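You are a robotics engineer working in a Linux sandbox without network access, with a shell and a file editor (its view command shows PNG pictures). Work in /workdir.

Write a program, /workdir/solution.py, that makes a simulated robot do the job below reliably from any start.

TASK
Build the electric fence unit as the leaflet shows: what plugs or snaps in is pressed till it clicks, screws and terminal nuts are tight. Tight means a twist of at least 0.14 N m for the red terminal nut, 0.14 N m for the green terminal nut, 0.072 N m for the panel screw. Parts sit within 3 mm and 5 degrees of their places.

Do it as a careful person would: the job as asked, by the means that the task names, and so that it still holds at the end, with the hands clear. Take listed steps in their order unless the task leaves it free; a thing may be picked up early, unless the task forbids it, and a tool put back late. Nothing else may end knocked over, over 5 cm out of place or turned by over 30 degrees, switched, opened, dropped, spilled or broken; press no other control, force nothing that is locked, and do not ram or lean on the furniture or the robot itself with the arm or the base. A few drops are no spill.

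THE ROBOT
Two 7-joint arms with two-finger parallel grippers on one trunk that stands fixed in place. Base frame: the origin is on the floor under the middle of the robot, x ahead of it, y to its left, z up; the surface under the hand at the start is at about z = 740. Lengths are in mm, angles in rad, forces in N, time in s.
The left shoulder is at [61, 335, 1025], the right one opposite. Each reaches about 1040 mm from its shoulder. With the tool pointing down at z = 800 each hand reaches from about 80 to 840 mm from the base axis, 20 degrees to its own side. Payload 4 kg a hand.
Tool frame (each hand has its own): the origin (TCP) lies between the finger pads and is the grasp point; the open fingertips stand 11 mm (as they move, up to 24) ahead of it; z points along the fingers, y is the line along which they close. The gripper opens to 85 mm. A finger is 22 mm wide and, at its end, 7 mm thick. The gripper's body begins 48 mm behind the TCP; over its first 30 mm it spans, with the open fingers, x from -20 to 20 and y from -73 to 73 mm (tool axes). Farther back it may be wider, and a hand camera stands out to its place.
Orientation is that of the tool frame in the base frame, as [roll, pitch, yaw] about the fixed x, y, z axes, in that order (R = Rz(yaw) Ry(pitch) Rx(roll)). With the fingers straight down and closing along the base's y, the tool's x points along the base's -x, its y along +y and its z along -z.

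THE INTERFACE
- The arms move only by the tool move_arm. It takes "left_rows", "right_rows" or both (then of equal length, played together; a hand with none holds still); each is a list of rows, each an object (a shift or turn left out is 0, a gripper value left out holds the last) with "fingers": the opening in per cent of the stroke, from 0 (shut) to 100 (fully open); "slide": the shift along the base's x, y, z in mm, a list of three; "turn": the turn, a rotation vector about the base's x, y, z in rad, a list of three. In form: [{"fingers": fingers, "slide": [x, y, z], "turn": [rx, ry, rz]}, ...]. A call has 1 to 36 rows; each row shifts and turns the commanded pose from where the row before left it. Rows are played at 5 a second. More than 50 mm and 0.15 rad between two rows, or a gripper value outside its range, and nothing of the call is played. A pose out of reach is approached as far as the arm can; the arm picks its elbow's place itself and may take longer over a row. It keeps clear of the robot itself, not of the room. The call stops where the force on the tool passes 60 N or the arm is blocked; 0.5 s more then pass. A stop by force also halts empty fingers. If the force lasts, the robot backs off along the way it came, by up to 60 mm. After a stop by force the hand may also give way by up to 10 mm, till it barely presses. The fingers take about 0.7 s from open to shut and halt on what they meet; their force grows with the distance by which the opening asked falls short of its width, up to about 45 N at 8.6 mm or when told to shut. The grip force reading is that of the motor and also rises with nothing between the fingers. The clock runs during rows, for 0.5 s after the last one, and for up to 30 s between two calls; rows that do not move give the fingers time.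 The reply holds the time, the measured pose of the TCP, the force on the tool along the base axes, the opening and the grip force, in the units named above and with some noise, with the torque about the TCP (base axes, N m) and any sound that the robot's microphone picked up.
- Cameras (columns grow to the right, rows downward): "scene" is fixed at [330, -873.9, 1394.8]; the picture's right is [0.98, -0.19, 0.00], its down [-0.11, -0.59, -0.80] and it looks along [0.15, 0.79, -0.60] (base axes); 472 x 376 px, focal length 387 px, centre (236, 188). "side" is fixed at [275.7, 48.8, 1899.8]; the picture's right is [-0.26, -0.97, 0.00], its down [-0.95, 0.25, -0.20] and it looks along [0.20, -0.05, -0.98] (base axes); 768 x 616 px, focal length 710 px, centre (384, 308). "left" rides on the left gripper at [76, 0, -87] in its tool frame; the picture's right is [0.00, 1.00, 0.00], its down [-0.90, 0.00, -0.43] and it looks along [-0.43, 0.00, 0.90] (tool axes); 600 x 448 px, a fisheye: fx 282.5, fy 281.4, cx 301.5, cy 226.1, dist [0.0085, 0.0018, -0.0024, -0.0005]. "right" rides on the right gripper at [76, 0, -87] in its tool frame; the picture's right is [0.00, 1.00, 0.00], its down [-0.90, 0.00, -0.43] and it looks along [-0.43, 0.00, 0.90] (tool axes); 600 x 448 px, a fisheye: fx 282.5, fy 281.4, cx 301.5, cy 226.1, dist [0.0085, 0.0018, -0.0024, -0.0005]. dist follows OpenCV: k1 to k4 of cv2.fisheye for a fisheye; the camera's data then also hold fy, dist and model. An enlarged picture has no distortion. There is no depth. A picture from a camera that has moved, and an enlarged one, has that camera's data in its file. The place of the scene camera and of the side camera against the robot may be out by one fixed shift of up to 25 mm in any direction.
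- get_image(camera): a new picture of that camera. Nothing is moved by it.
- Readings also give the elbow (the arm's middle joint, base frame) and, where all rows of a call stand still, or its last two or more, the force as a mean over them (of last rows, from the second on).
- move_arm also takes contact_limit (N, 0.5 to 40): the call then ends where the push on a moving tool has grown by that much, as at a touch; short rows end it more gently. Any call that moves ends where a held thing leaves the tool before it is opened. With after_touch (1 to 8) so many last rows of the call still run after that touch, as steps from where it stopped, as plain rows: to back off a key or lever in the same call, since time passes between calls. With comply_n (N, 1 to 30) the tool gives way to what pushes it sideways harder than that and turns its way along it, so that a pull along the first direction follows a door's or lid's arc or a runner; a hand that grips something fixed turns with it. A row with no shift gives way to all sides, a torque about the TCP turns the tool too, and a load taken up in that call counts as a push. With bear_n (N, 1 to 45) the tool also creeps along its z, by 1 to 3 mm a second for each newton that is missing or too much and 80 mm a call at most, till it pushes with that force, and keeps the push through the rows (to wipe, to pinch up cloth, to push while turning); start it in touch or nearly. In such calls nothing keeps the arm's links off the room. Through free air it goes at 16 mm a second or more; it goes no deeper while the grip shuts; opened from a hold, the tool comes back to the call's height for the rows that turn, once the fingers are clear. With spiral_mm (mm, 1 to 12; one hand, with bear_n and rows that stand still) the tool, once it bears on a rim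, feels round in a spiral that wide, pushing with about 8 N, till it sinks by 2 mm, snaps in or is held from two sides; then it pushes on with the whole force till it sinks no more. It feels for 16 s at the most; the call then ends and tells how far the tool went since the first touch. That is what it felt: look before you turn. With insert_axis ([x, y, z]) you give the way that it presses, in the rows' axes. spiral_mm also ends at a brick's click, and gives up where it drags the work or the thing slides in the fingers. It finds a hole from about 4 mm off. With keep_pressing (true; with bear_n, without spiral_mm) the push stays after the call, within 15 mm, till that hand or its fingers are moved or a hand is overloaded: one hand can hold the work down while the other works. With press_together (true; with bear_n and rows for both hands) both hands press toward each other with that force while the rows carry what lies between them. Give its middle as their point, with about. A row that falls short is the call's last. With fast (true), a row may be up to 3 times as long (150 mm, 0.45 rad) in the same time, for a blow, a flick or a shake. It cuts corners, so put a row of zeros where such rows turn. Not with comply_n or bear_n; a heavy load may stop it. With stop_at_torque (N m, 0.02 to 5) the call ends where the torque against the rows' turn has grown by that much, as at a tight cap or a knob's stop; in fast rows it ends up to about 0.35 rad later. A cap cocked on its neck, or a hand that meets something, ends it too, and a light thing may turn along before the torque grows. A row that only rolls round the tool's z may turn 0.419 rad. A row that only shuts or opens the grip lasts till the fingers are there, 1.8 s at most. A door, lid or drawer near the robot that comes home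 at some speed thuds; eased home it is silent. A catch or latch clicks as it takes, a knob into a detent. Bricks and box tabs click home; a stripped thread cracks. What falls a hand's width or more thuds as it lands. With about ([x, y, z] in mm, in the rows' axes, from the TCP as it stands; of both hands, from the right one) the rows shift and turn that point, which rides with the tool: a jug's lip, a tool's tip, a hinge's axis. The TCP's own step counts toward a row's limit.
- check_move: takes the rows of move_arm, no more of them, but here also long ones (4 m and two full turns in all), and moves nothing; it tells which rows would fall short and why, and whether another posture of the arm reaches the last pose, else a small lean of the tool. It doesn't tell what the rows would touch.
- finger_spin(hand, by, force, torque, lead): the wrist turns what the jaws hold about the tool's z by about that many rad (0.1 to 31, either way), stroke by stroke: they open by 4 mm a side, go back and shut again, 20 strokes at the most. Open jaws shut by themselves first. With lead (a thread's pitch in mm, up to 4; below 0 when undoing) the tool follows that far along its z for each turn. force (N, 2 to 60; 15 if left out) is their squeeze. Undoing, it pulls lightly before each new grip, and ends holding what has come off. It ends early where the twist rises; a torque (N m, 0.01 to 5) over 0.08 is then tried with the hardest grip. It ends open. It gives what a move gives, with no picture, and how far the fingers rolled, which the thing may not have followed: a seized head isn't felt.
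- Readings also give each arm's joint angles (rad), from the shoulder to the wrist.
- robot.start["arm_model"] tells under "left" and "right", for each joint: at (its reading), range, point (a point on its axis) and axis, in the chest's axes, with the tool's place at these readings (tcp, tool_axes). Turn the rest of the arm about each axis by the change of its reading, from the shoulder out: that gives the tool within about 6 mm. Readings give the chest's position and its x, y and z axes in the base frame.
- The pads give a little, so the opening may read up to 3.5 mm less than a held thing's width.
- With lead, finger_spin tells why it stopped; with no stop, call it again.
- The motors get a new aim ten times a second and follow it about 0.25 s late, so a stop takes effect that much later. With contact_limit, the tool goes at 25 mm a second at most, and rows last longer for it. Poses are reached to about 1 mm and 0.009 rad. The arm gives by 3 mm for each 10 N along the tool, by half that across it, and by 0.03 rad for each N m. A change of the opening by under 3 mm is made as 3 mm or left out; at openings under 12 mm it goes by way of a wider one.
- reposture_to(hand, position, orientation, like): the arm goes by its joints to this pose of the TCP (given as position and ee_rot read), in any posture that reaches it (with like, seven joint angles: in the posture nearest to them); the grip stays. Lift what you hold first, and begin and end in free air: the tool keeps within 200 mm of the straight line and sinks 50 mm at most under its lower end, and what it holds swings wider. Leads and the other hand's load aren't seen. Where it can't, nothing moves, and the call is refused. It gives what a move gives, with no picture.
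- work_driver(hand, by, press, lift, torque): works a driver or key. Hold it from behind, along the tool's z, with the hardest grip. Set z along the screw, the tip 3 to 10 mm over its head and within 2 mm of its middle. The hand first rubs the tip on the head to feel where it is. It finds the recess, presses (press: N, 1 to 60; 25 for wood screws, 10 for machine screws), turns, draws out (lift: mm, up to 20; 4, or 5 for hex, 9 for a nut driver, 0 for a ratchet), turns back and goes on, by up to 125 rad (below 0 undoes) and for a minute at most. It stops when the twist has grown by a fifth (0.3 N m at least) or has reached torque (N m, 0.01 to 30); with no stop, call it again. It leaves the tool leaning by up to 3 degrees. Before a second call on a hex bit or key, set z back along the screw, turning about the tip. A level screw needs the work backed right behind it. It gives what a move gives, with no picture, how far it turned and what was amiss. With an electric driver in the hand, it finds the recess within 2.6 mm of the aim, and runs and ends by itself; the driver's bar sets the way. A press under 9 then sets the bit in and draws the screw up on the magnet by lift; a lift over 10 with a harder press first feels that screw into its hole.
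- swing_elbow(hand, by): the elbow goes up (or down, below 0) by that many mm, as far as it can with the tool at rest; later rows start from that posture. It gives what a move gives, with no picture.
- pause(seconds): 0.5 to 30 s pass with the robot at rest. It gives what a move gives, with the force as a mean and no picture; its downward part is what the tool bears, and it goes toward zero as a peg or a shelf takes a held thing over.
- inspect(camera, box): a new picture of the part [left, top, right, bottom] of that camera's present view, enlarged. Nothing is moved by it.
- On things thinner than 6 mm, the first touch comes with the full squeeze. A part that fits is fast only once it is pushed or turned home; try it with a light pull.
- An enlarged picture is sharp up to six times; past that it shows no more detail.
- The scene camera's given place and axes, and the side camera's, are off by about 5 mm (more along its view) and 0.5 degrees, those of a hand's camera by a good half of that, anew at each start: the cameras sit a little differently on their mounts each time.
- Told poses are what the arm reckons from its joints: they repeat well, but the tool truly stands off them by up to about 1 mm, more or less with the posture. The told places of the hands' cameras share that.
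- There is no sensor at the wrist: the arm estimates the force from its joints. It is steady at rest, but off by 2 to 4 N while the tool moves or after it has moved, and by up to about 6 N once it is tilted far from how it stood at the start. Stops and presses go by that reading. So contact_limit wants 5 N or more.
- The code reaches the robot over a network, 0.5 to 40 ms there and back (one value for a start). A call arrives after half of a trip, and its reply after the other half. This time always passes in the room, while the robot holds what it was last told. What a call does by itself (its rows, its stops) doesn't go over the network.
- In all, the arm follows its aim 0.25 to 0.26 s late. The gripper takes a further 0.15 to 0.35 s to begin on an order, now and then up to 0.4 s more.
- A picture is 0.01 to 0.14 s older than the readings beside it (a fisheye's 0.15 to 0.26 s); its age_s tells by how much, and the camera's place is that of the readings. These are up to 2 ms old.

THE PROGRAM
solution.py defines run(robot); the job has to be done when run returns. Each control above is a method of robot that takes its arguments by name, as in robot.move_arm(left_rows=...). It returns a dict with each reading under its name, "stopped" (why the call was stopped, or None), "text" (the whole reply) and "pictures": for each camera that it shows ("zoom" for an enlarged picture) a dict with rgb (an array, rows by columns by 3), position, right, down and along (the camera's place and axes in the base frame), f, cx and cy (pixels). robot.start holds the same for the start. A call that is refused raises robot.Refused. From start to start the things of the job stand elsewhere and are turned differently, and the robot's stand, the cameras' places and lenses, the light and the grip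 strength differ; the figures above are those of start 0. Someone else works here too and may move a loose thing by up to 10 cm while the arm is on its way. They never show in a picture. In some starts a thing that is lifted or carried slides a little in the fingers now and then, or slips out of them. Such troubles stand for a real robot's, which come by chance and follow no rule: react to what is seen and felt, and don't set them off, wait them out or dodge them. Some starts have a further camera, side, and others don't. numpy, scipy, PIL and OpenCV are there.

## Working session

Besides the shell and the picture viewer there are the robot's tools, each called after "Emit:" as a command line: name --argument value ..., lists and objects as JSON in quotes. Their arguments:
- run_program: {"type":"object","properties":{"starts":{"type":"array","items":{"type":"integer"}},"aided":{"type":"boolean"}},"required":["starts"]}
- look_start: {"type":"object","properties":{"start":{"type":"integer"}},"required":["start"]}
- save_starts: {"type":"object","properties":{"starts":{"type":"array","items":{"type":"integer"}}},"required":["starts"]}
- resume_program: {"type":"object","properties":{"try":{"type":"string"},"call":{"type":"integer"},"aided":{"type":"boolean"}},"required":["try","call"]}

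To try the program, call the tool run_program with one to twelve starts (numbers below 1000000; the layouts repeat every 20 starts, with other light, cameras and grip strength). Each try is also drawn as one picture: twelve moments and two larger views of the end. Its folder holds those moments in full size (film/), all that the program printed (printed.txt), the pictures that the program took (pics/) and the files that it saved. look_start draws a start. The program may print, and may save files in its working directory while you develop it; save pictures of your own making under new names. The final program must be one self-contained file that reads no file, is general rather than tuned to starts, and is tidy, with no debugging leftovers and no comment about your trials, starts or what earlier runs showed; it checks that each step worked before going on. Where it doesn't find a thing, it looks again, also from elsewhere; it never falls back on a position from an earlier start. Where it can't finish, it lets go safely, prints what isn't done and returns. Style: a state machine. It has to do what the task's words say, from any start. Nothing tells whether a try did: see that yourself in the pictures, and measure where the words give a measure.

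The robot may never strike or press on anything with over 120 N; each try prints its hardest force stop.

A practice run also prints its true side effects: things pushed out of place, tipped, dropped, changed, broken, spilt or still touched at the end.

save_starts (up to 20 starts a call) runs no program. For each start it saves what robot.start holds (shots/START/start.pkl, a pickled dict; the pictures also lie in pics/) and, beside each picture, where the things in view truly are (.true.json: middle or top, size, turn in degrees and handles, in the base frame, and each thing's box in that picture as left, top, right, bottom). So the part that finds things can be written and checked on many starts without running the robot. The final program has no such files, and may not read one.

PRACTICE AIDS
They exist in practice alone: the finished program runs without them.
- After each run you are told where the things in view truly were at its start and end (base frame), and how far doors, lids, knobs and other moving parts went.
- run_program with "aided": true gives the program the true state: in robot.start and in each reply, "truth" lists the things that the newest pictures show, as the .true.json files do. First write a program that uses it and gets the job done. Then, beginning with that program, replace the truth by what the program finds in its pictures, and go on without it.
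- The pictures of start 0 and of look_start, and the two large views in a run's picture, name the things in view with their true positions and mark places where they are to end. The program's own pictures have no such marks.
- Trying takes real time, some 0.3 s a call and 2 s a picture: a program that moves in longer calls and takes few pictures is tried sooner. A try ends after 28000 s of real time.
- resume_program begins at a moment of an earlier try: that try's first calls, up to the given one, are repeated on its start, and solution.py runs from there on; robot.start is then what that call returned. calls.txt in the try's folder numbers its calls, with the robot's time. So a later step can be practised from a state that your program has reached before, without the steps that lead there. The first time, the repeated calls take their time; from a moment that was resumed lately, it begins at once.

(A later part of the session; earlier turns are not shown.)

```bash
cd /workdir && cat src/s30_view.py src/s40_arm.py
```

```text
# ----------------------------------------------------------------------------
# Pictures, and fitting models to their edges
# ----------------------------------------------------------------------------

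EDGE_NOISE = 1.5
TABLE_RGB = np.array([119, 150, 135], np.float32) / 255
# Ranges of hue, saturation and value, once the picture is balanced on the table's green.
COLOURS = {
    "table": [(128, 175, 0.125, 0.29, 0.2, 9)],
    "wood": [(15, 43, 0.17, 0.58, 0.15, 9)],
    "red": [(-25, 16, 0.28, 1, 0.15, 9)],
    "orange": [(16, 38, 0.55, 1, 0.35, 9), (16, 56, 0.3, 1, 0.62, 9)],
    "amber": [(33, 56, 0.55, 1, 0.4, 9), (36, 70, 0.28, 1, 0.62, 9)],
    "gold": [(30, 66, 0.3, 1, 0.3, 9)],
    "yellow": [(42, 72, 0.48, 1, 0.3, 9), (44, 76, 0.28, 1, 0.62, 9)],
    "green": [(75, 148, 0.28, 1, 0.2, 9), (75, 134, 0.17, 1, 0.2, 9)],
    "blue": [(200, 235, 0.4, 1, 0.2, 9)],
    "black": [(-60, 300, 0, 0.16, 0, 0.54), (-60, 300, 0, 0.5, 0, 0.22)],
    "grey": [(-60, 300, 0, 0.125, 0.42, 9)],
    "white": [(-60, 300, 0, 0.125, 0.3, 9)],
    "metal": [(-60, 300, 0, 0.135, 0, 9)],
}
GLARE = ((246, 150, 0), (255, 255, 200))
COLOUR_BITS = {name: 1 << k for k, name in enumerate(COLOURS)}
COLOUR_BITS["ground"] = COLOUR_BITS["table"] | COLOUR_BITS["wood"]


def table_colour(rgb):
    """The table's colour in a picture, whatever the camera's cast; None where too little of it shows."""
    pixels = (rgb[::4, ::4].reshape(-1, 3).astype(np.float32) + 0.5) / 255
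    red, green, blue = np.log(pixels).T
    table = (np.abs(green - (red + blue) / 2 - 0.185) < 0.1) & (np.abs(red - blue + 0.08) < 0.4) & (pixels[:, 1] > 0.15)
    return np.median(pixels[table], 0) if table.mean() > 0.15 else None


class Lens:
    """A camera's projection. Pixel places are array indices."""

    def __init__(self, picture):
        self.f = np.array([picture["f"], picture.get("fy", picture["f"])], float)
        self.centre = np.array([picture["cx"], picture["cy"]], float) - 0.5
        self.dist = picture.get("dist")
        self.size = np.array(picture["rgb"].shape[1::-1])

    def bend(self, angle):
        k, a2 = self.dist, angle * angle
        return angle * (1 + a2 * (k[0] + a2 * (k[1] + a2 * (k[2] + a2 * k[3]))))

    def project(self, p):
        if self.dist is None:
            return self.centre + self.f * p[..., :2] / np.maximum(p[..., 2:], 1e-3)
        r = np.linalg.norm(p[..., :2], axis=-1, keepdims=True) + 1e-9
        return self.centre + self.f * p[..., :2] / r * self.bend(np.arctan2(r, p[..., 2:]))

    def ray(self, uv):
        m = (np.asarray(uv, float) - self.centre) / self.f
        if self.dist is None:
            return unit(np.concatenate([m, np.ones_like(m[..., :1])], -1))
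        r = np.linalg.norm(m, axis=-1, keepdims=True) + 1e-9
        angle = r
        for _ in range(3):
            angle = angle + r - self.bend(angle)
        return np.concatenate([m / r * np.sin(angle), np.cos(angle)], -1)

    def shows(self, uv, border=3):
        inside = ((uv >= border) & (uv <= self.size - 1 - border)).all(-1)
        if self.dist is not None:
            inside &= np.linalg.norm((uv - self.centre) / self.f, axis=-1) < 1.03
        return inside


class Image:
    """A picture's pixels, and which of the colours each one has, as bits."""

    def __init__(self, rgb, table_rgb):
        self.rgb, self.table_rgb = np.asarray(rgb, np.uint8), table_rgb
        balanced = cv2.GaussianBlur(self.rgb.astype(np.float32), (0, 0), 0.7) * (TABLE_RGB / table_rgb / 255)
        hue, saturation, value = cv2.split(cv2.cvtColor(balanced, cv2.COLOR_RGB2HSV))
        hsv = cv2.merge([(hue + 60) % 360 - 60, saturation, value])
        self.colours = np.zeros(hue.shape, np.uint16)
        for name, ranges in COLOURS.items():
            self.colours[np.any([cv2.inRange(hsv, r[::2], r[1::2]) for r in ranges], 0)] |= COLOUR_BITS[name]
        self.colours[cv2.inRange(self.rgb, *GLARE) > 0] |= sum(COLOUR_BITS[name] for name in ("orange", "amber", "yellow"))

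    @functools.lru_cache(7)
    def slopes(self, blur):
        """The gradients of the three channels, along the columns and the rows."""
        soft = cv2.GaussianBlur(16 * np.sqrt(self.rgb.astype(np.float32) + 12), (0, 0), blur)
        return [cv2.Sobel(soft, cv2.CV_32F, dx, 1 - dx, ksize=1) / 2 for dx in (1, 0)]


class View:
    """A picture, the poses of its camera and of the tool, and the (model, pose) pairs that stand in its way."""

    def __init__(self, picture, camera, blockers=(), table_rgb=TABLE_RGB, tool=None):
        self.lens = Lens(picture)
        self.image = Image(picture["rgb"], table_rgb)
        self.camera, self.tool = camera, tool
        self.blockers = list(blockers)

    @property
    def eye(self):
        return self.camera[:3, 3]

    def project(self, points):
        return self.lens.project((points - self.eye) @ self.camera[:3, :3])

    def ray(self, uv):
        return self.lens.ray(uv) @ self.camera[:3, :3].T

    def on_level(self, uv, z):
        way = self.ray(uv)
        return self.eye + way * (z - self.eye[2]) / np.minimum(way[..., 2:], -1e-3)

    def mm_per_pixel(self, point):
        depth = (point - self.eye) @ self.camera[:3, 2] if self.lens.dist is None else np.linalg.norm(point - self.eye)
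        return max(depth, 1.0) / self.lens.f[0]

    def open_to(self, points, margin=1.0):
        """Which points are in the picture with no blocker before them."""
        free = self.lens.shows(self.project(points))
        for model, T in self.blockers:
            back = inverse(T)
            free[free] = ~model.hides(carry(back, self.eye), carry(back, points[free]), margin)
        return free

    def behind(self, blockers):
        """This view with more things in its way."""
        other = copy.copy(self)
        other.blockers = self.blockers + list(blockers)
        return other

    def mask(self, *colours):
        """Which pixels have one of these colours."""
        return self.image.colours & sum(COLOUR_BITS[colour] for colour in colours) > 0

    def index(self, uv):
        column, row = np.moveaxis(np.clip(np.round(uv), 0, self.lens.size - 1).astype(int), -1, 0)
        return row, column

    def has_colour(self, colour, uv):
        return self.image.colours[self.index(uv)] & COLOUR_BITS[colour] > 0

    def contrast(self, uv, normals, blur):
        """How strongly the colour changes across lines with these normals, as the height of a step."""
        gx, gy = (sample(g, uv) for g in self.image.slopes(blur))
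        across = gx * normals[..., :1] + gy * normals[..., 1:]
        along = gy * normals[..., :1] - gx * normals[..., 1:]
        return 2.5 * blur * np.maximum(np.linalg.norm(across, axis=-1) - np.linalg.norm(along, axis=-1), 0)


def sample(image, uv):
    """Bilinear samples of an image at an array of pixel places of any shape."""
    flat = np.asarray(uv, np.float32).reshape(-1, 2)
    grid = np.zeros((len(flat) // 512 + 1, 512, 2), np.float32)
    grid.reshape(-1, 2)[:len(flat)] = flat
    got = cv2.remap(image, grid, None, cv2.INTER_LINEAR, borderMode=cv2.BORDER_REPLICATE)
    return got.reshape(-1, *image.shape[2:])[:len(flat)].reshape(*uv.shape[:-1], *image.shape[2:])


class Outline:
    """The edge points of a model that a view should show, and where it does show them."""

    def __init__(self, view, model, T, pixels=5.0, margin=1.0):
        self.view = view
        self.scale = view.mm_per_pixel(carry(T, model.middle))
        points, ways, trust = model.seen_edges(carry(inverse(T), view.eye), pixels * self.scale)
        free = view.open_to(carry(T, points), margin)
        self.points, ways, self.trust = points[free], ways[free], trust[free]
        self.uv = view.project(carry(T, self.points))
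        tangent = unit(view.project(carry(T, self.points + 0.1 * ways)) - self.uv)
        self.normals = np.stack([-tangent[:, 1], tangent[:, 0]], 1)
        self.expected = len(self.points)

    def snap(self, reach):
        """Moves each point to the best edge within `reach` pixels; drops those that have none."""
        steps = np.arange(-reach - 1, reach + 1.01, 0.5)
        places = self.uv[:, None] + steps[:, None] * self.normals[:, None]
        c = self.view.contrast(places, self.normals[:, None], 1.0)
        left, mid, right = c[:, :-2], c[:, 1:-1], c[:, 2:]
        worth = np.where((mid >= left) & (mid > right) & (mid > 5), np.sqrt(np.minimum(mid, 60)), 0)
        worth = worth * np.exp(-0.5 * (steps[1:-1] / (0.7 * reach)) ** 2)
        rows, best = np.arange(len(c)), worth.argmax(1)
        left, mid, right = left[rows, best], mid[rows, best], right[rows, best]
        offset = steps[best + 1] + 0.25 * (left - right) / np.minimum(left - 2 * mid + right, -1e-6)
        keep = worth[rows, best] > 0
        self.uv = (self.uv + offset[:, None] * self.normals)[keep]
        self.points, self.normals = self.points[keep], self.normals[keep]
        self.weights = np.minimum(mid[keep] / 25, 1)
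        return self

    def misses(self, T, camera=None):
        """Distances in pixels from the model's edges at pose T to the edges found."""
        camera = self.view.camera if camera is None else camera
        uv = self.view.lens.project(carry(inverse(camera) @ T, self.points))
        return ((uv - self.uv) * self.normals).sum(1)


def robust_fit(misses, weights, x, spread, scale, rounds=4):
    """Least squares that ignores outliers; x has a prior of mean 0 and the given spread."""
    spread = np.maximum(np.asarray(spread, float), 1e-6)
    for _ in range(rounds):
        r = misses(x)
        J = np.stack([(misses(x + 1e-4 * e) - r) / 1e-4 for e in np.eye(len(x))], 1)
        w = weights / (1 + (r / scale) ** 2) ** 2 / EDGE_NOISE ** 2
        information = J.T @ (w[:, None] * J) + np.diag(spread ** -2)
        x = x - np.linalg.solve(information, J.T @ (w * r) + x / spread ** 2)
    return x


def moved(T, centre, axes, shift, turn):
    """T, turned about a centre and shifted, both in the given axes (columns)."""
    return shifted(turned_about(T, centre, axes @ turn), axes @ shift)


def search_pose(views, model, T, span, axes=LEVEL, beam=10):
    """The pose that lays most of the model's edges on the views' edges. `span` is how far from T it
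    may lie along the three axes, and how far it may be turned about the third."""
    outlines = [o for o in (Outline(v, model, T) for v in views) if o.expected]
    if not outlines:
        return T
    centre = carry(T, model.middle)
    radius = np.linalg.norm(model.high - model.low) / 2
    span = np.array(span, float) * (1, 1, 1, radius)
    pixel = min(o.scale for o in outlines)
    step = max(span.max() / 4, pixel)
    moves = np.array(list(itertools.product(*(np.arange(-n, n + 1) for n in np.round(span / step))))) * step
    nearby = np.array(list(itertools.product(*((-1, 0, 1) if s else (0,) for s in span))))
    while True:
        cos, sin = np.cos(moves[:, 3:] / radius), np.sin(moves[:, 3:] / radius)
        scores = []
        for o in outlines:
            blur = 2.0 ** max(round(math.log2(0.6 * step / o.scale)), 0)
            some = slice(None, None, int(max(blur / 2, o.expected / 250, 1)))
            x, y, z = ((carry(T, o.points[some]) - centre) @ axes).T
            points = moves[:, None, :3] + np.stack([cos * x - sin * y, sin * x + cos * y, z + 0 * cos], -1)
            contrast = o.view.contrast(o.view.project(centre + points @ axes.T), o.normals[some], blur)
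            scores.append(np.average(contrast / (contrast + 15), 1, o.trust[some]))
        best = moves[np.argsort(-np.average(scores, 0, [o.expected for o in outlines]))[:beam]]
        if step <= 1.2 * pixel:
            return moved(T, centre, axes, best[0, :3], UP * best[0, 3] / radius)
        step /= 2
        moves = np.unique((best[:, None] + step * nearby).reshape(-1, 4).round(6), axis=0)


def fit_pose(views, model, T, spread, reach_mm=1.5, axes=LEVEL):
    """Moves a model to the edges in the views. `spread` is how far it may shift along the axes and turn
    about them. Gives the pose, and the share of the model's visible edges that is found there."""
    x, centre = np.zeros(6), carry(T, model.middle)

    def at(x):
        return moved(T, centre, axes, x[:3], x[3:])

    scales = np.array([v.mm_per_pixel(centre) for v in views])
    reach_mm = max(reach_mm, 3 * scales.min())
    while True:
        reaches = np.maximum(reach_mm / scales, 2)
        outlines = [Outline(v, model, at(x)).snap(round(reach)) for v, reach in zip(views, reaches)]
        weights, counts = np.concatenate([o.weights for o in outlines]), [len(o.weights) for o in outlines]
        if len(weights) < 8:
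            return T, 0.0

        def misses(x):
            return np.concatenate([o.misses(at(x)) for o in outlines])

        x = robust_fit(misses, weights, x, spread, np.repeat(reaches / 2, counts), 3)
        if reaches.max() <= 2:
            near = np.abs(misses(x)) < np.repeat(np.maximum(1.2, 0.3 / scales), counts)
            return at(x), near.sum() / sum(o.expected for o in outlines)
        reach_mm *= 0.6
# ----------------------------------------------------------------------------
# The arms
# ----------------------------------------------------------------------------

POINTING_DOWN = pose(turn=(0, math.pi, 0))
WRIST_LENGTH = 309.5
UPPER_ARM, FOREARM = 420.6, 315.0
HIGHEST_ELBOW = (50.0, 417.6)
REACH = (262.0, 724.0)
STROKE = 85.0
CAMERA_PITCH = 0.445
NOMINAL_MOUNT = np.array([[0, -math.cos(CAMERA_PITCH), -math.sin(CAMERA_PITCH), 76.0],
                          [1, 0, 0, 0],
                          [0, -math.sin(CAMERA_PITCH), math.cos(CAMERA_PITCH), -87.5],
                          [0, 0, 0, 1]])
CLEAR_VIEW = (158, 4, 442, 288)


class Setback(Exception):
    """Something did not go as it should; the message says what."""


def tool_pose(position, yaw=0.0, lean=(0, 0, 0)):
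    """The tool pointing down, turned by yaw (0: camera towards the robot), then leant."""
    return pose(position, lean) @ pose(turn=(0, 0, yaw)) @ POINTING_DOWN


def yaw_and_lean(T):
    """Inverse of tool_pose for the tool's orientation."""
    axis = np.array([T[1, 2], -T[0, 2], 0])
    lean = unit(axis) * math.atan2(np.linalg.norm(axis), -T[2, 2])
    return yaw_of(pose(turn=-lean) @ T @ POINTING_DOWN), lean


class Hand:
    """One arm with its gripper and camera: its last readings, and moves to absolute poses."""

    def __init__(self, robot, name):
        self.robot, self.name = robot, name
        self.side = 1 if name == "left" else -1
        self.shoulder = np.array(robot.start["chest position"]) + robot.start["arm_model"][name]["point"][1]
        self.fisheye = Lens(robot.get_image(camera=name)["pictures"][name])
        self.mount = NOMINAL_MOUNT
        self.table_rgb = TABLE_RGB
        self.clicks = 0
        self.tangled = False
        self.read(robot.start)

    def read(self, reply):
        self.reply = reply
        self.pose = pose(reply[self.name + "_position"], Rotation.from_euler("xyz", reply[self.name + "_ee_rot"]).as_rotvec())
        self.force = np.array(reply[self.name + "_force"], float)
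        self.opening = float(reply[self.name + "_grip_width"])
        self.elbow = np.array(reply[self.name + "_elbow"], float)
        joints = reply[self.name + "_joint angles"]
        self.tangled |= np.abs(joints[:5:2]).max() > 2.3 or "at its end" in reply.get("text", "")
        forearm = self.position - WRIST_LENGTH * self.pose[:3, 2] - self.elbow
        wound = math.atan2(forearm[1], forearm[0]) + self.side * (math.pi - joints[6])
        self.yaw = wound + wrap(yaw_and_lean(self.pose)[0] - wound)
        self.clicks += any(word in str(reply.get("heard")) for word in ("snap", "click"))
        #D trace(self, reply)
        return reply

    @property
    def position(self):
        return self.pose[:3, 3].copy()

    def stretch(self, T):
        """Distance from the shoulder to the wrist when the tool is at T. It counts for less where the
        upper arm would stand nearly upright, as the shoulder's joints wind up there."""
        x, y, z = T[:3, 3] - WRIST_LENGTH * T[:3, 2] - self.shoulder
        room = math.dist((math.hypot(x, y), z), HIGHEST_ELBOW) - FOREARM
        return min(math.hypot(x, y, z), REACH[0] + 4 * room)

    def bearing(self, position):
        return math.atan2(position[1] - self.shoulder[1], position[0] - self.shoulder[0])

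    def twist(self, T):
        """How far the last joint is from the middle of its range when the tool is at T."""
        return wrap(yaw_and_lean(T)[0] - self.bearing(T[:3, 3] - WRIST_LENGTH * T[:3, 2]) - math.pi)

    def winding(self, T):
        """T's yaw, counted so that the wrist stays within its range."""
        return self.bearing(T[:3, 3] - WRIST_LENGTH * T[:3, 2]) + self.side * math.pi + self.twist(T)

    def can_take(self, T):
        """Whether the arm, with its elbow up, can hold the tool at T."""
        wrist = T[:3, 3] - WRIST_LENGTH * T[:3, 2] - self.shoulder
        length = np.linalg.norm(wrist)
        if not REACH[0] - 1 < self.stretch(T) < REACH[1] + 1:
            return False
        slope = math.asin(wrist[2] / length) - math.acos((FOREARM ** 2 + length ** 2 - UPPER_ARM ** 2) / (2 * FOREARM * length))
        forearm = math.cos(slope) * unit(wrist * (1, 1, 0)) + math.sin(slope) * UP
        return forearm @ T[:3, 2] > math.cos(1.9) and abs(self.twist(T)) < 2.85

    def within_reach(self, T, pivot=None, reach=REACH):
        """T, leant about a pivot (or its TCP) as far as it takes to bring the wrist within reach."""
        limit = np.clip(self.stretch(T), *reach)
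        way = np.sign(self.stretch(T) - limit)
        if way == 0:
            return T
        pivot = T[:3, 3] if pivot is None else pivot
        axis = way * np.cross(unit((pivot - self.shoulder) * (1, 1, 0)), UP)
        low, high = 0.0, 1.0
        for _ in range(11):
            middle = (low + high) / 2
            beyond = way * (self.stretch(turned_about(T, pivot, middle * axis)) - limit) > 0
            low, high = (middle, high) if beyond else (low, middle)
        return turned_about(T, pivot, high * axis)

    def path(self, start, goal, start_yaw=None, goal_yaw=None, step=45.0):
        """Poses along a straight line, with the yaw and the lean changing evenly; the shortest turn by default."""
        (yaw0, lean0), (yaw1, lean1) = yaw_and_lean(start), yaw_and_lean(goal)
        yaw0, yaw1 = (yaw0, yaw0 + wrap(yaw1 - yaw0)) if start_yaw is None else (start_yaw, goal_yaw)
        shift = goal[:3, 3] - start[:3, 3]
        stretches = (*REACH, self.stretch(start), self.stretch(goal))
        reach = (min(stretches) - 0.5, max(stretches) + 0.5)
        count = max(1, math.ceil(max(np.linalg.norm(shift) / step, abs(yaw1 - yaw0) / 0.135, np.linalg.norm(lean1 - lean0) / 0.135)))
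        while True:
            poses = [self.within_reach(tool_pose(start[:3, 3] + s * shift, yaw0 + s * (yaw1 - yaw0), lean0 + s * (lean1 - lean0)),
                                       reach=reach) for s in np.arange(1, count + 1) / count]
            if max(np.linalg.norm(turn_between(a, b)) for a, b in zip([start] + poses, poses)) < 0.147:
                return poses
            count += 1 + count // 6

    def rows(self, poses):
        chain = [self.pose, *poses]
        return [{"slide": (b - a)[:3, 3].tolist(), "turn": turn_between(a, b).tolist()} for a, b in zip(chain, chain[1:])]

    def can_follow(self, poses):
        some = poses[::-1][::len(poses) // 36 + 1][::-1]
        return "fall short" not in self.robot.check_move(**{self.name + "_rows": self.rows(some)})["text"]

    def play(self, poses, opening=None, rest=0, **options):
        """Plays one row for each pose, then `rest` still rows. True where nothing cut them short."""
        rows = self.rows(poses) + [{"slide": [0, 0, 0]} for _ in range(rest)]
        if opening is not None:
            rows[0]["fingers"] = float(np.clip(100 * opening / STROKE, 0, 100))
        for first in range(0, len(rows), 36):
            reply = self.read(self.robot.move_arm(**{self.name + "_rows": rows[first:first + 36]}, **options))
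            if reply["stopped"] or "out of reach" in reply["text"]:
                return False
        return True

    def go(self, poses, opening=None, **options):
        """Plays poses that must all be reached."""
        if not self.play(poses, opening, **options):
            raise Setback(f"the {self.name} hand was stopped: {self.reply['stopped'] or 'out of reach'}")

    def column(self, T, start, end, step):
        """Poses straight over T, from one height of the TCP (left out) to another."""
        heights = np.linspace(start, end, math.ceil(abs(end - start) / step) + 1)[1:]
        reach = (min(REACH[0], self.stretch(T)) - 3, max(REACH[1], self.stretch(T)) + 3)
        return [self.within_reach(shifted(T, (z - T[2, 3]) * UP), reach=reach) for z in heights]

    def rise(self, by, step=20.0):
        self.go(self.column(self.pose, self.position[2], self.position[2] + by, step))

    def descend(self, goal, slow=0.0, limit=9.0):
        """Goes straight down to a pose, gently over the last `slow` mm. False where it touches something first."""
        top = self.position[2]
        near = min(goal[2, 3] + slow, top)
        poses = self.column(goal, top, near, 5.0) + self.column(goal, near, goal[2, 3], 1.5)
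        return top < goal[2, 3] + 0.5 or self.play(poses, contact_limit=limit)

    def fly(self, goal, relief, opening=None, load=None):
        """Goes to a pose, or as near over it as is clear of the things on the table; first up, if need be.
        `load` are points of what the hand holds, in the tool's frame."""
        if self.tangled:
            self.unwind()
        widths = {round(self.opening), round(self.opening if opening is None else opening)}
        points = np.vstack([gripper_points(width)[0][::2] for width in widths] + ([] if load is None else [load]))

        def raised(T, level):
            return self.within_reach(shifted(T, max(level - T[2, 3], 0) * UP))

        def across(start, level, step):
            end = raised(goal, level)
            return self.path(start, end, self.yaw, self.winding(end), step)

        level = min(self.position[2], goal[2, 3])
        while level < TABLE + 400:
            start = raised(self.pose, level)
            lack = 10 + max(relief.over(carry(T, points), 12) for T in [start, *across(start, level, 15)])
            if lack <= 0:
                break
            level += max(lack, 5)
        if level > self.position[2] + 1:
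            self.rise(level - self.position[2], 30)
        self.go(across(self.pose, level, 45 if load is None else 30), opening, rest=2)

    def unwind(self):
        """Goes up into free air, and there into a posture in which each joint has room."""
        height = TABLE + 350
        self.play(self.column(self.pose, self.position[2], max(self.position[2], height - 10) + 10, 30))
        if self.position[2] > TABLE + 250:
            self.read(self.robot.reposture_to(hand=self.name, position=[480, self.shoulder[1], height],
                                              orientation=[math.pi, 0, 0], like=[0, 0.25, 0, 1.45, 0, 1.45, 0]))
        self.tangled = False

    def press(self, force, **options):
        """Pushes straight down with this force."""
        self.play([], rest=6, bear_n=force, insert_axis=[0, 0, -1], **options)

    def spin(self, **options):
        return self.read(self.robot.finger_spin(hand=self.name, **options))

    def raise_elbow(self):
        self.read(self.robot.swing_elbow(hand=self.name, by=300))

    def trim(self, goal):
        """Brings the tool exactly over a pose nearby. The arm leaves out tiny steps, so it goes by a detour."""
        goal = self.within_reach(shifted(goal, max(self.position[2] - goal[2, 3], 0) * UP), reach=(REACH[0] - 3, REACH[1] + 3))
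        for _ in range(3):
            miss, turn = goal[:3, 3] - self.position, np.linalg.norm(turn_between(self.pose, goal))
            if np.linalg.norm(miss[:2]) < 0.4 and abs(miss[2]) < 1.0 and turn < 0.25 * DEG:
                return
            detour = turned_about(goal, goal[:3, 3], UP * (1.2 * DEG if turn > 0.15 * DEG else 0))
            self.go(self.path(self.pose, shifted(detour, (0, 1.5, 3)), step=15) + [goal], rest=2)

    def grip(self, opening):
        self.play([], opening, rest=1)
        return self.opening

    def look(self, points=None, blockers=(), box=None):
        """A picture; enlarged to a box, or to just hold `points`, if given. The arm must be at rest."""
        if points is not None:
            uv = self.fisheye.project(carry(inverse(self.pose @ self.mount), points))
            low, high = (np.clip(bound, 40, self.fisheye.size - 40) for bound in (uv.min(0), uv.max(0)))
            half = np.maximum((high - low) / 2, 40)
            box = (*np.maximum((low + high) / 2 - half, 0), *np.minimum((low + high) / 2 + half, self.fisheye.size))
        if box is None:
            picture = self.robot.get_image(camera=self.name)["pictures"][self.name]
        else:
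            picture = self.robot.inspect(camera=self.name, box=[int(v) for v in box])["pictures"]["zoom"]
        axes = np.stack([picture["right"], picture["down"], picture["along"]], 1)
        tool = pose(self.position, Rotation.from_matrix(axes @ NOMINAL_MOUNT[:3, :3].T).as_rotvec())
        table_rgb = table_colour(np.asarray(picture["rgb"]))
        self.table_rgb = self.table_rgb if table_rgb is None else table_rgb
        fingers = (gripper_model(round(self.opening), False), tool)
        return View(picture, tool @ self.mount, [*blockers, fingers], self.table_rgb, tool)

    def look_at(self, model, T, border, blockers=()):
        """An enlarged picture of a model at a pose, with a border round it."""
        corners = itertools.product(*zip(model.low - (border, border, 0), model.high + (border, border, 0)))
        return self.look(carry(T, list(corners)), blockers)

    def viewpoint(self, target, distance, twist=0.0, lean=(0, 0, 0), aside=0.16):
        """The tool's pose from which the camera has `target` in the middle of its clear view."""
        T = tool_pose((0, 0, 0), self.bearing(target) + math.pi + twist, lean)
        sight = carry(T, NOMINAL_MOUNT[:3, 3] + distance * unit((-aside, 0, 1)))
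        return self.within_reach(shifted(T, target - sight), np.asarray(target, float), (REACH[0] + 20, REACH[1] - 10))
```

```bash
cd /workdir && cat src/s50_find.py src/s60_bench.py
```

```text
# ----------------------------------------------------------------------------
# Finding things in pictures
# ----------------------------------------------------------------------------

def render(view, model, T, samples=22):
    """A grid of pixel places round a model, and the solid that each one shows (-1 for none)."""
    uv = view.project(carry(T, model.corners))
    step = (uv.max(0) - uv.min(0)).max() / samples
    grid = np.stack(np.meshgrid(*(np.arange(a - 3.5 * step, b + 4 * step, step) for a, b in zip(uv.min(0), uv.max(0)))), -1)
    back = inverse(T)
    depth, solid = model.cast(carry(back, view.eye), view.ray(grid.reshape(-1, 2)) @ back[:3, :3].T)
    return grid, np.where(np.isfinite(depth), solid, -1).reshape(grid.shape[:2])


def agreement(view, model, grid, solid):
    """0 to 1: how far a rendered model has its colours in the picture, with bare ground round it."""
    matches, weights = [], []
    colours = np.array([s.colour for s in model.solids] + ["any"])[solid]
    for colour in set(colours.ravel()) - {"any"}:
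        matches.append(view.has_colour(colour, grid[colours == colour]).mean())
        weights.append(math.sqrt((colours == colour).sum()))
    inside = (solid >= 0).astype(np.uint8)
    ring = grid[cv2.dilate(inside, np.ones((7, 7))) > cv2.dilate(inside, np.ones((3, 3)))]
    alike = np.any([view.has_colour(colour, ring) for colour in set(colours.ravel()) - {"any"}], 0)
    apart = np.where(view.has_colour("ground", ring), 1, 0.5 * ~alike).mean()
    return np.average(matches, weights=weights) * (0.2 + 0.8 * apart) if matches else 0.0


def clear_views(views, model, T, most=3):
    """The views that show the model best: unhidden, near and from above."""
    corners = carry(T, model.corners[::max(len(model.corners) // 24, 1)])
    centre = carry(T, model.middle)
    rated = [(view.open_to(corners).mean(), view) for view in views]
    best = max([share for share, _ in rated] + [0.5])
    shown = [view for share, view in rated if share >= best - 0.15]
    return sorted(shown, key=lambda view: view.mm_per_pixel(centre) / unit(view.eye - centre)[2])[:most]


def examine(views, kind, T, slack=4.0):
    """Fits a part that lies about at T. Gives its pose and a score from 0 to 1."""
    views = clear_views(views, kind.model, T)
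    if not views:
        return T, 0.0
    spin = 0.2 if len(kind.yaws(T, 1)) > 1 else 0
    tilt = 0.004 if lean_of(T) < 0.03 or len(views) < 2 else 0.02
    T = search_pose(views, kind.model, T, (slack, slack, 0, spin))
    T, share = fit_pose(views, kind.model, T, (3, 3, 0.7, tilt, tilt, spin), 1.0)
    colour = np.mean([agreement(view, kind.model, *render(view, kind.model, T)) for view in views])
    return T, colour * math.sqrt(share)


def blobs(view, mask):
    """The middle and the pixels of each separate patch of a mask that lies wholly in the view."""
    mask = cv2.morphologyEx(mask.astype(np.uint8), cv2.MORPH_OPEN, np.ones((3, 3)))
    mask = cv2.morphologyEx(mask, cv2.MORPH_CLOSE, np.ones((3, 3)))
    count, labels, stats, middles = cv2.connectedComponentsWithStats(mask)
    for k in range(1, count):
        x, y, width, height, area = stats[k]
        if area >= 20 and view.lens.shows(np.array([(x, y), (x + width, y + height)]), 1).all():
            yield middles[k], np.argwhere(labels[y:y + height, x:x + width] == k)[:, ::-1] + (x, y)


def leads(view, kinds):
    """(kind, middle) for the patches that have about a kind's size and colours: of what is not ground,
    of what is neither ground nor white, and of what has the kind's own colours."""
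    things = [*blobs(view, ~view.mask("ground")), *blobs(view, ~view.mask("ground", "white"))]
    for kind in kinds:
        small, medium, large = np.sort(kind.size)
        coloured = view.mask(*kind.colours)
        for middle, pixels in [*things, *blobs(view, coloured)]:
            area = len(pixels) * view.mm_per_pixel(view.on_level(middle, TABLE + 15)) ** 2
            if 0.3 * small * medium < area < 2.4 * medium * large and coloured[view.index(pixels)].mean() > 0.5:
                yield kind, middle


def guess_poses(view, kind, middle, rest):
    """(score, pose) for each turn of a part that rests in a given way, as it would explain a blob; the best first."""
    guesses = []
    for yaw in kind.yaws(rest, math.pi / 8):
        T = flat_pose(0, 0, 0, yaw) @ rest
        centre = carry(T, kind.model.middle)
        T = shifted(T, view.on_level(middle, centre[2]) - centre)
        grid, solid = render(view, kind.model, T, 14)
        off = middle - grid[solid >= 0].mean(0)
        guesses.append((agreement(view, kind.model, grid + off, solid),
                        shifted(T, view.on_level(middle + off, centre[2]) - view.on_level(middle, centre[2]))))
    return sorted(guesses, key=lambda guess: -guess[0])


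def settle(views, kind, T):
    """Tries all the ways in which a part that is about at T may rest. Gives the pose that accounts for
    the most edges, and its score."""
    grid, solid = render(views[0], kind.model, T)
    best = (0.0, T, 0.0)
    for rest in kind.rests:
        for _, guess in guess_poses(views[0], kind, grid[solid >= 0].mean(0), rest)[:4]:
            found, score = examine(views, kind, guess, 6.0)
            edges = sum(Outline(view, kind.model, found).expected for view in views)
            hovering = abs(carry(found, kind.model.corners)[:, 2].min() - carry(rest, kind.model.corners)[:, 2].min())
            worth = score * edges ** 0.25 * math.exp(-max(hovering - 1.5, 0) / 5)
            #D note('    rest', round(lean_of(rest) / DEG), 'score', round(score, 2), 'edges', edges, 'z', round(hovering, 1), 'worth', round(worth, 2))
            best = max(best, (worth, found, score), key=lambda fit: fit[0])
    return best[1:]


def sightings(views, kinds, fallen):
    """(score, kind, pose) for all that looks like one of the kinds, standing, or also fallen over."""
    found, tried = [], []
    steepest_first = sorted(((view, *lead) for view in views for lead in leads(view, kinds)), key=lambda lead: lead[0].ray(lead[2])[2])
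    for view, kind, middle in steepest_first:
        place = view.on_level(middle, TABLE + 15)
        earlier = [(seen, at, score) for other, seen, at, score in tried if other is kind and np.linalg.norm(at - place) < 20]
        if len(earlier) >= 5 or any(score > 0.65 or (seen is view and np.linalg.norm(at - place) < 1.5) for seen, at, score in earlier):
            continue
        score, T = max((guess_poses(view, kind, middle, rest)[0] for rest in kind.rests[:None if fallen else 1]),
                       key=lambda guess: guess[0])
        if score > 0.4:
            T, score = examine(views, kind, T)
            found.append((score, kind, T))
        tried.append((kind, view, place, score))
    return found


def white_rectangles(views, size, z, most=4):
    """Poses, on the table, of the places that look like a white rectangle of this size at height z."""
    cell = 4.0
    points = np.stack(np.meshgrid(np.arange(100, 1100, cell), np.arange(-800, 800, cell), [z], indexing="ij"), -1)[:, :, 0]
    white, seen = np.zeros((2, *points.shape[:2]), np.float32)
    for view in views:
        shown = view.open_to(points.reshape(-1, 3)).reshape(seen.shape)
        white[shown] += view.has_colour("metal", view.project(points[shown])) - 0.5
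        seen += shown
    white /= np.maximum(seen, 1)
    a, b = np.meshgrid(*[np.arange(-45, 46) * cell] * 2, indexing="ij")
    yaws = np.arange(0, math.pi, math.pi / 24)
    response = []
    for yaw in yaws:
        out = np.maximum(np.abs(a * math.cos(yaw) + b * math.sin(yaw)) - size[0] / 2,
                         np.abs(b * math.cos(yaw) - a * math.sin(yaw)) - size[1] / 2)
        inner, outer = out < 0, (out >= 0) & (out < 24)
        response.append(cv2.filter2D(white, -1, inner / inner.sum() - outer / outer.sum()))
    response = np.array(response)
    for _ in range(most):
        k, i, j = np.unravel_index(response.argmax(), response.shape)
        yield flat_pose(*points[i, j, :2], TABLE, yaws[k])
        response[:, max(i - 15, 0):i + 15, max(j - 15, 0):j + 15] = -1


def find_white_box(views, model, size, z):
    """The pose of the housing or the panel, and the share of its edges that shows there."""
    best = (None, 0.0)
    for guess in white_rectangles(views, size, TABLE + z):
        for T in (guess, guess @ flat_pose(0, 0, 0, math.pi)):
            chosen = clear_views(views, model, T)
            if chosen:
                T = search_pose(chosen, model, T, (20, 20, 0, 0.15))
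                best = max(best, fit_pose(chosen, model, T, (4, 4, 4, 0.01, 0.01, 0.02), 3.0), key=lambda fit: fit[1])
    return best


def calibrate(views, housing):
    """The housing's pose and the camera's mount that make one hand's views of the housing agree,
    and by how many mm the views still differ."""
    rim, mount = pose((0, 0, RIM)), NOMINAL_MOUNT
    for span in ((14, 14, 12, 0.05), (3, 3, 3, 0.01)):
        seen = []
        for view in views:
            view.camera = view.tool @ mount
            T = search_pose([view], HOUSING.model, housing, span)
            T, _ = fit_pose([view], HOUSING.model, T, (5, 5, 5, 0.02, 0.02, 0.02))
            seen.append(inverse(view.camera) @ T @ rim)

        def unpack(x):
            return flat_pose(x[0], x[1], TABLE + x[2], x[3]), NOMINAL_MOUNT @ pose(x[4:7], x[7:])

        def misses(x):
            T, mount = unpack(x)
            found = [view.tool @ mount @ one for view, one in zip(views, seen)]
            apart = [np.r_[(F - T @ rim)[:3, 3] / 0.4, turn_between(T, F) / 0.002] for F in found]
            return np.r_[np.ravel(apart), x[2] / 0.5, x[4:] / (2, 2, 4, 0.004, 0.004, 0.004)]

        fit = least_squares(misses, np.r_[housing[:2, 3], 0, yaw_of(housing), np.zeros(6)], loss="soft_l1", f_scale=2)
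        housing, mount = unpack(fit.x)
    return housing, mount, 0.4 * np.abs(fit.fun[:-7].reshape(-1, 6)[:, :3]).max()


def blade_evidence(view, T):
    """How much better a relay's blade fits a view's edges at pose T than a quarter turn from it."""
    view = view.behind([(RELAY_BODY, T)])
    totals = []
    for turn in (0, math.pi / 2):
        outline = Outline(view, RELAY_BLADE, T @ flat_pose(0, 0, 0, turn), 2.0, 0.5)
        places = outline.uv[:, None] + np.linspace(-0.4, 0.4, 5)[:, None] / outline.scale * outline.normals[:, None]
        contrast = view.contrast(places, outline.normals[:, None], 1.0).max(1)
        totals.append((contrast / (contrast + 10) - 0.3).sum() * 2 * outline.scale)
    return totals[0] - totals[1]


def fit_in_hand(view, kind, T):
    """The pose of a held part that is thought to be at T, and the share of its edges that shows there. Between
    the pads it can slide and swivel. One camera tells little of how far off a small part is, so that is weighed
    against where it was gripped, and where its weight would have drawn it."""
    model, pads = kind.model, view.tool[:3, [2, 0, 1]]
    fits = [fit_pose([view], model, search_pose([view], model, T, span, pads), (2, 2, 1, 0.02, 0.015, swivel), axes=pads)
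            for span, swivel in (((1.5, 3, 1.5, 0), 0.02), ((10, 7, 0, 0.2), 0.05))]
    found, share = fits[int(fits[1][1] > fits[0][1] + 0.07)]
    middle = carry(found, model.middle)
    blur = 0.2 * np.linalg.norm(middle - view.eye) / np.sort(kind.size)[1]
    farther = np.linspace(-8, 8, 161)[:, None] * unit(middle - view.eye)
    slide = middle + farther - carry(T, model.middle)
    aside, down = np.linalg.norm(slide[:, :2], axis=1), slide[:, 2]
    doubt = ((farther ** 2).sum(1) / blur ** 2 + np.minimum((aside / 0.9) ** 2, 7 + (aside / 4) ** 2)
             + np.minimum((down / 0.6) ** 2, 5 + (down / 5) ** 2))
    #D note('  in hand', slide[doubt.argmin()], 'raw', round(slide[80, 2], 1), turn_between(T, found) / DEG, round(fits[0][1], 2), round(fits[1][1], 2))
    return shifted(found, farther[doubt.argmin()]), share
# ----------------------------------------------------------------------------
# What stands where on the table
# ----------------------------------------------------------------------------

MAP_CORNER = np.array([0.0, -1000.0])
MAP_SHAPE = (1200, 2000)
CELL = 4
CELLS = MAP_CORNER + CELL * (np.moveaxis(np.indices((MAP_SHAPE[0] // CELL, MAP_SHAPE[1] // CELL)), 0, -1) + 0.5)


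def fill_hull(image, places, value):
    """Fills the convex hull of some (column, row) places."""
    corners = np.round(8 * np.clip(places, -4000, 4000)).astype(np.int32)
    cv2.fillConvexPoly(image, cv2.convexHull(corners), value, shift=3)


def read_view(view, placed):
    """For each pixel: down to which height over the table its line of sight is known to be free (255: none),
    and whether it shows something unknown."""
    ground = view.mask("ground")
    free, known = np.where(ground, 0, 255).astype(np.uint8), np.zeros(ground.shape, np.uint8)
    for model, T in placed + view.blockers:
        for solid in model.solids:
            corners = carry(T, solid.corners)
            if view.lens.shows(view.project(corners), -300).any():
                shape = np.zeros_like(known)
                fill_hull(shape, view.project(corners), 1)
                known |= shape
                shown = (shape > 0) if solid.colour == "any" else (shape > 0) & (view.mask(solid.colour) | ground)
                free[shown] = np.maximum(free[shown] % 255, int(np.clip(corners[:, 2].max() - TABLE, 0, 254)))
    return cv2.dilate(free, np.ones((3, 3))), (cv2.dilate(known, np.ones((7, 7))) == 0) & ~ground


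def scan_ground(views, placed):
    """For each cell: whether it is on the green table, and how high something unknown may stand on it.
    An unknown thing is what shows in the pictures, is none of the placed things, and that no view sees past."""
    readings = [(view, *read_view(view, placed)) for view in views]

    def votes(cells, z):
        points = np.column_stack([CELLS[cells], np.full(cells.sum(), z)])
        counts = np.zeros((len(points), 3), int)
        for view, free, strange in readings:
            uv = view.project(points)
            at = view.index(uv)
            counts += np.stack([view.has_colour("table", uv), free[at] < z - TABLE, strange[at]], 1) & view.lens.shows(uv)[:, None]
        maps = np.zeros((3, *cells.shape), int)
        maps[:, cells] = counts.T
        return maps

    green = (votes(np.ones(CELLS.shape[:2], bool), TABLE)[0] >= 2).astype(np.uint8)
    table = np.zeros_like(green)
    fill_hull(table, np.argwhere(cv2.morphologyEx(green, cv2.MORPH_OPEN, np.ones((5, 5))))[:, ::-1], 1)
    heights = np.full(table.shape, TABLE, np.float32)
    cells = cv2.dilate(cv2.erode(table, np.ones((7, 7))), np.ones((1, 101))) > 0
    for z in (4, 10, 16, 22, 28, 36, 46, 58, 70, 85, 100, 115):
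        _, past, strange = votes(cells, TABLE + z)
        filled = (past == 0) & (strange >= 2)
        heights[filled] = TABLE + (1.1 * z + 4 if z < 115 else 300)
        if z >= 22:
            cells = cv2.dilate(filled.astype(np.uint8), np.ones((3, 3))) > 0
    return table, np.minimum(heights, TABLE + standing_limit(heights > TABLE))


def standing_limit(footprints):
    """How high things with these footprints can stand: by their thickness, and leaning back from their fronts."""
    solid = ndimage.binary_fill_holes(ndimage.binary_closing(footprints, np.ones((3, 3))) | footprints)
    labels, count = ndimage.label(solid)
    thickness = np.r_[0, ndimage.maximum(ndimage.distance_transform_edt(solid), labels, np.arange(1, count + 1))]
    rows = np.arange(len(solid))[:, None]
    from_front = rows - np.maximum.accumulate(np.where(solid, 0, rows), 0)
    return np.minimum(20 + 2.5 * CELL * thickness[labels], 32 + 2 * CELL * from_front).astype(np.float32)


class Relief:
    """The height of all that stands on the table, for each square millimetre, in tenths of a millimetre."""

    def __init__(self, placed, unknown):
        heights = np.full(MAP_SHAPE, 10 * TABLE, np.int16)
        pieces = [carry(T, solid.corners) for model, T in placed for solid in model.solids]
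        for corners in sorted(pieces, key=lambda corners: corners[:, 2].max()):
            fill_hull(heights, (corners[:, :2] - MAP_CORNER)[:, ::-1], round(10 * corners[:, 2].max()))
        self.widened = {0: np.maximum(heights, (10 * unknown).astype(np.int16).repeat(CELL, 0).repeat(CELL, 1))}

    def over(self, points, margin):
        """How far the things within `margin` of some points stand over them, at the most."""
        if margin not in self.widened:
            disc = cv2.getStructuringElement(cv2.MORPH_ELLIPSE, (2 * margin + 1,) * 2)
            self.widened[margin] = cv2.dilate(self.widened[0], disc)
        i, j = np.clip(np.round(points[:, :2] - MAP_CORNER), 0, np.subtract(MAP_SHAPE, 1)).astype(int).T
        return float((self.widened[margin][i, j] / 10 - points[:, 2]).max())


class Part:
    """A part that lies loose. It is not `sure` while it may have fallen over unseen."""

    def __init__(self, kind, T, sure):
        self.kind, self.pose, self.sure = kind, T, sure

    @property
    def middle(self):
        return carry(self.pose, self.kind.model.middle)

    @property
    def fallen(self):
        return lean_of(self.pose) > 0.5


class Bench:
    """The housing, the parts that are fitted (in its frame), the loose parts and all the rest."""

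    def __init__(self):
        self.housing = None
        self.fitted = [(HOUSING, np.eye(4))]
        self.loose = []
        self.lost = []
        self.rack = None
        self.table = np.zeros(CELLS.shape[:2], np.uint8)
        self.unknown = np.full(CELLS.shape[:2], TABLE, np.float32)

    def seat_of(self, kind):
        return next(T for other, T in self.fitted if other is kind)

    def pose_of(self, kind):
        return self.housing @ self.seat_of(kind)

    def unit(self):
        """(model, pose) for the housing and all that is fitted to it."""
        return [] if self.housing is None else [(kind.model, self.housing @ T) for kind, T in self.fitted]

    def placed(self, without=None):
        """(model, pose) for all the known things."""
        loose = [(part.kind.model, part.pose) for part in self.loose if part is not without]
        return self.unit() + loose + ([] if self.rack is None else [(RACK, self.rack)])

    def around(self, part):
        """The known things that may hide a part."""
        return [(model, T) for model, T in self.placed(part) if model.gap(carry(inverse(T), [part.middle]))[0] < 100]

    def relief(self, without=None, caution=1.0):
        """The relief without one loose part. The heights of the unknown things are upper bounds;
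        for the low ones among them, `caution` is the share of that bound to reckon with."""
        labels, _ = ndimage.label(self.unknown > TABLE)
        tall = np.isin(labels, labels[self.unknown > TABLE + 130])
        return Relief(self.placed(without), TABLE + (self.unknown - TABLE) * np.where(tall, 1, caution))

    def lose(self, part):
        """Notes that a part is not where it was thought to be."""
        self.loose.remove(part)
        self.lost.append(part)

    def doubt(self, part):
        """What speaks against a sighting: something else has stood there before, or it was looked for there in vain."""
        i, j = np.clip((part.middle[:2] - MAP_CORNER) // CELL, 0, np.subtract(self.unknown.shape, 1)).astype(int)
        in_vain = sum(other.kind is part.kind and np.linalg.norm(other.middle - part.middle) < 12 for other in self.lost)
        return 0.15 * (self.unknown[i, j] > TABLE) + 0.1 * in_vain

    def find_parts(self, views, wanted, fallen):
        """Adds the missing parts that show in the views. `wanted` lists a kind for each part that is yet to be fitted."""
        def missing(kind):
            return wanted.count(kind) > sum(part.kind is kind for part in self.loose)

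        views = [view.behind(self.unit()) for view in views]
        if missing(PANEL):
            T, share = find_white_box(views, PANEL.model, (178, 248), PANEL_TOP)
            if share > 0.4:
                self.loose.append(Part(PANEL, T, True))
        views = [view.behind([(PANEL.model, part.pose) for part in self.loose if part.kind is PANEL]) for view in views]
        kinds = [kind for kind in dict.fromkeys(wanted) if missing(kind) and kind is not PANEL]
        found = [(score, Part(kind, T, not fallen)) for score, kind, T in sightings(views, kinds, fallen) if score > 0.33]
        for score, part in sorted(found, key=lambda one: self.doubt(one[1]) - one[0]):
            taken = any(model.gap(carry(inverse(T), [part.middle]))[0] < 2.5 for model, T in self.placed())
            #D note('sighting', part.kind.name, part.middle, round(lean_of(part.pose) / DEG), round(score, 2), 'doubt', self.doubt(part), 'taken' if taken else '') if fallen else None
            if missing(part.kind) and not taken:
                self.loose.append(part)
                #D note('stock', part.kind.name, part.pose[:3, 3], round(yaw_of(part.pose) / DEG), round(lean_of(part.pose) / DEG), round(score, 2))
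        if self.rack is None:
            self.rack = next((shifted(part.pose, -RACK_SLOT * UP) for part in self.loose if part.kind is YELLOW_FUSE and not part.fallen), None)

    def take_stock(self, views, wide_views, wanted):
        """Notes all that a survey's views show. Once the table has been surveyed, parts may also have fallen over."""
        for part in list(self.loose):
            if part.kind is PANEL or examine([view.behind(self.unit()) for view in views], part.kind, part.pose)[1] < 0.3:
                self.loose.remove(part)
        self.find_parts(views, wanted, self.table.any())
        self.table, self.unknown = scan_ground(views + wide_views, self.placed())

    def free_spots(self, relief, radius):
        """(place, room) for places on the green table that have more room round them than `radius`."""
        clear = (relief.widened[0][::CELL, ::CELL] <= 10 * (TABLE + 1)) & (self.table > 0)
        room = CELL * cv2.distanceTransform(clear.astype(np.uint8), cv2.DIST_L2, 3)[::5, ::5]
        return list(zip(CELLS[::5, ::5][room > radius], room[room > radius]))
```

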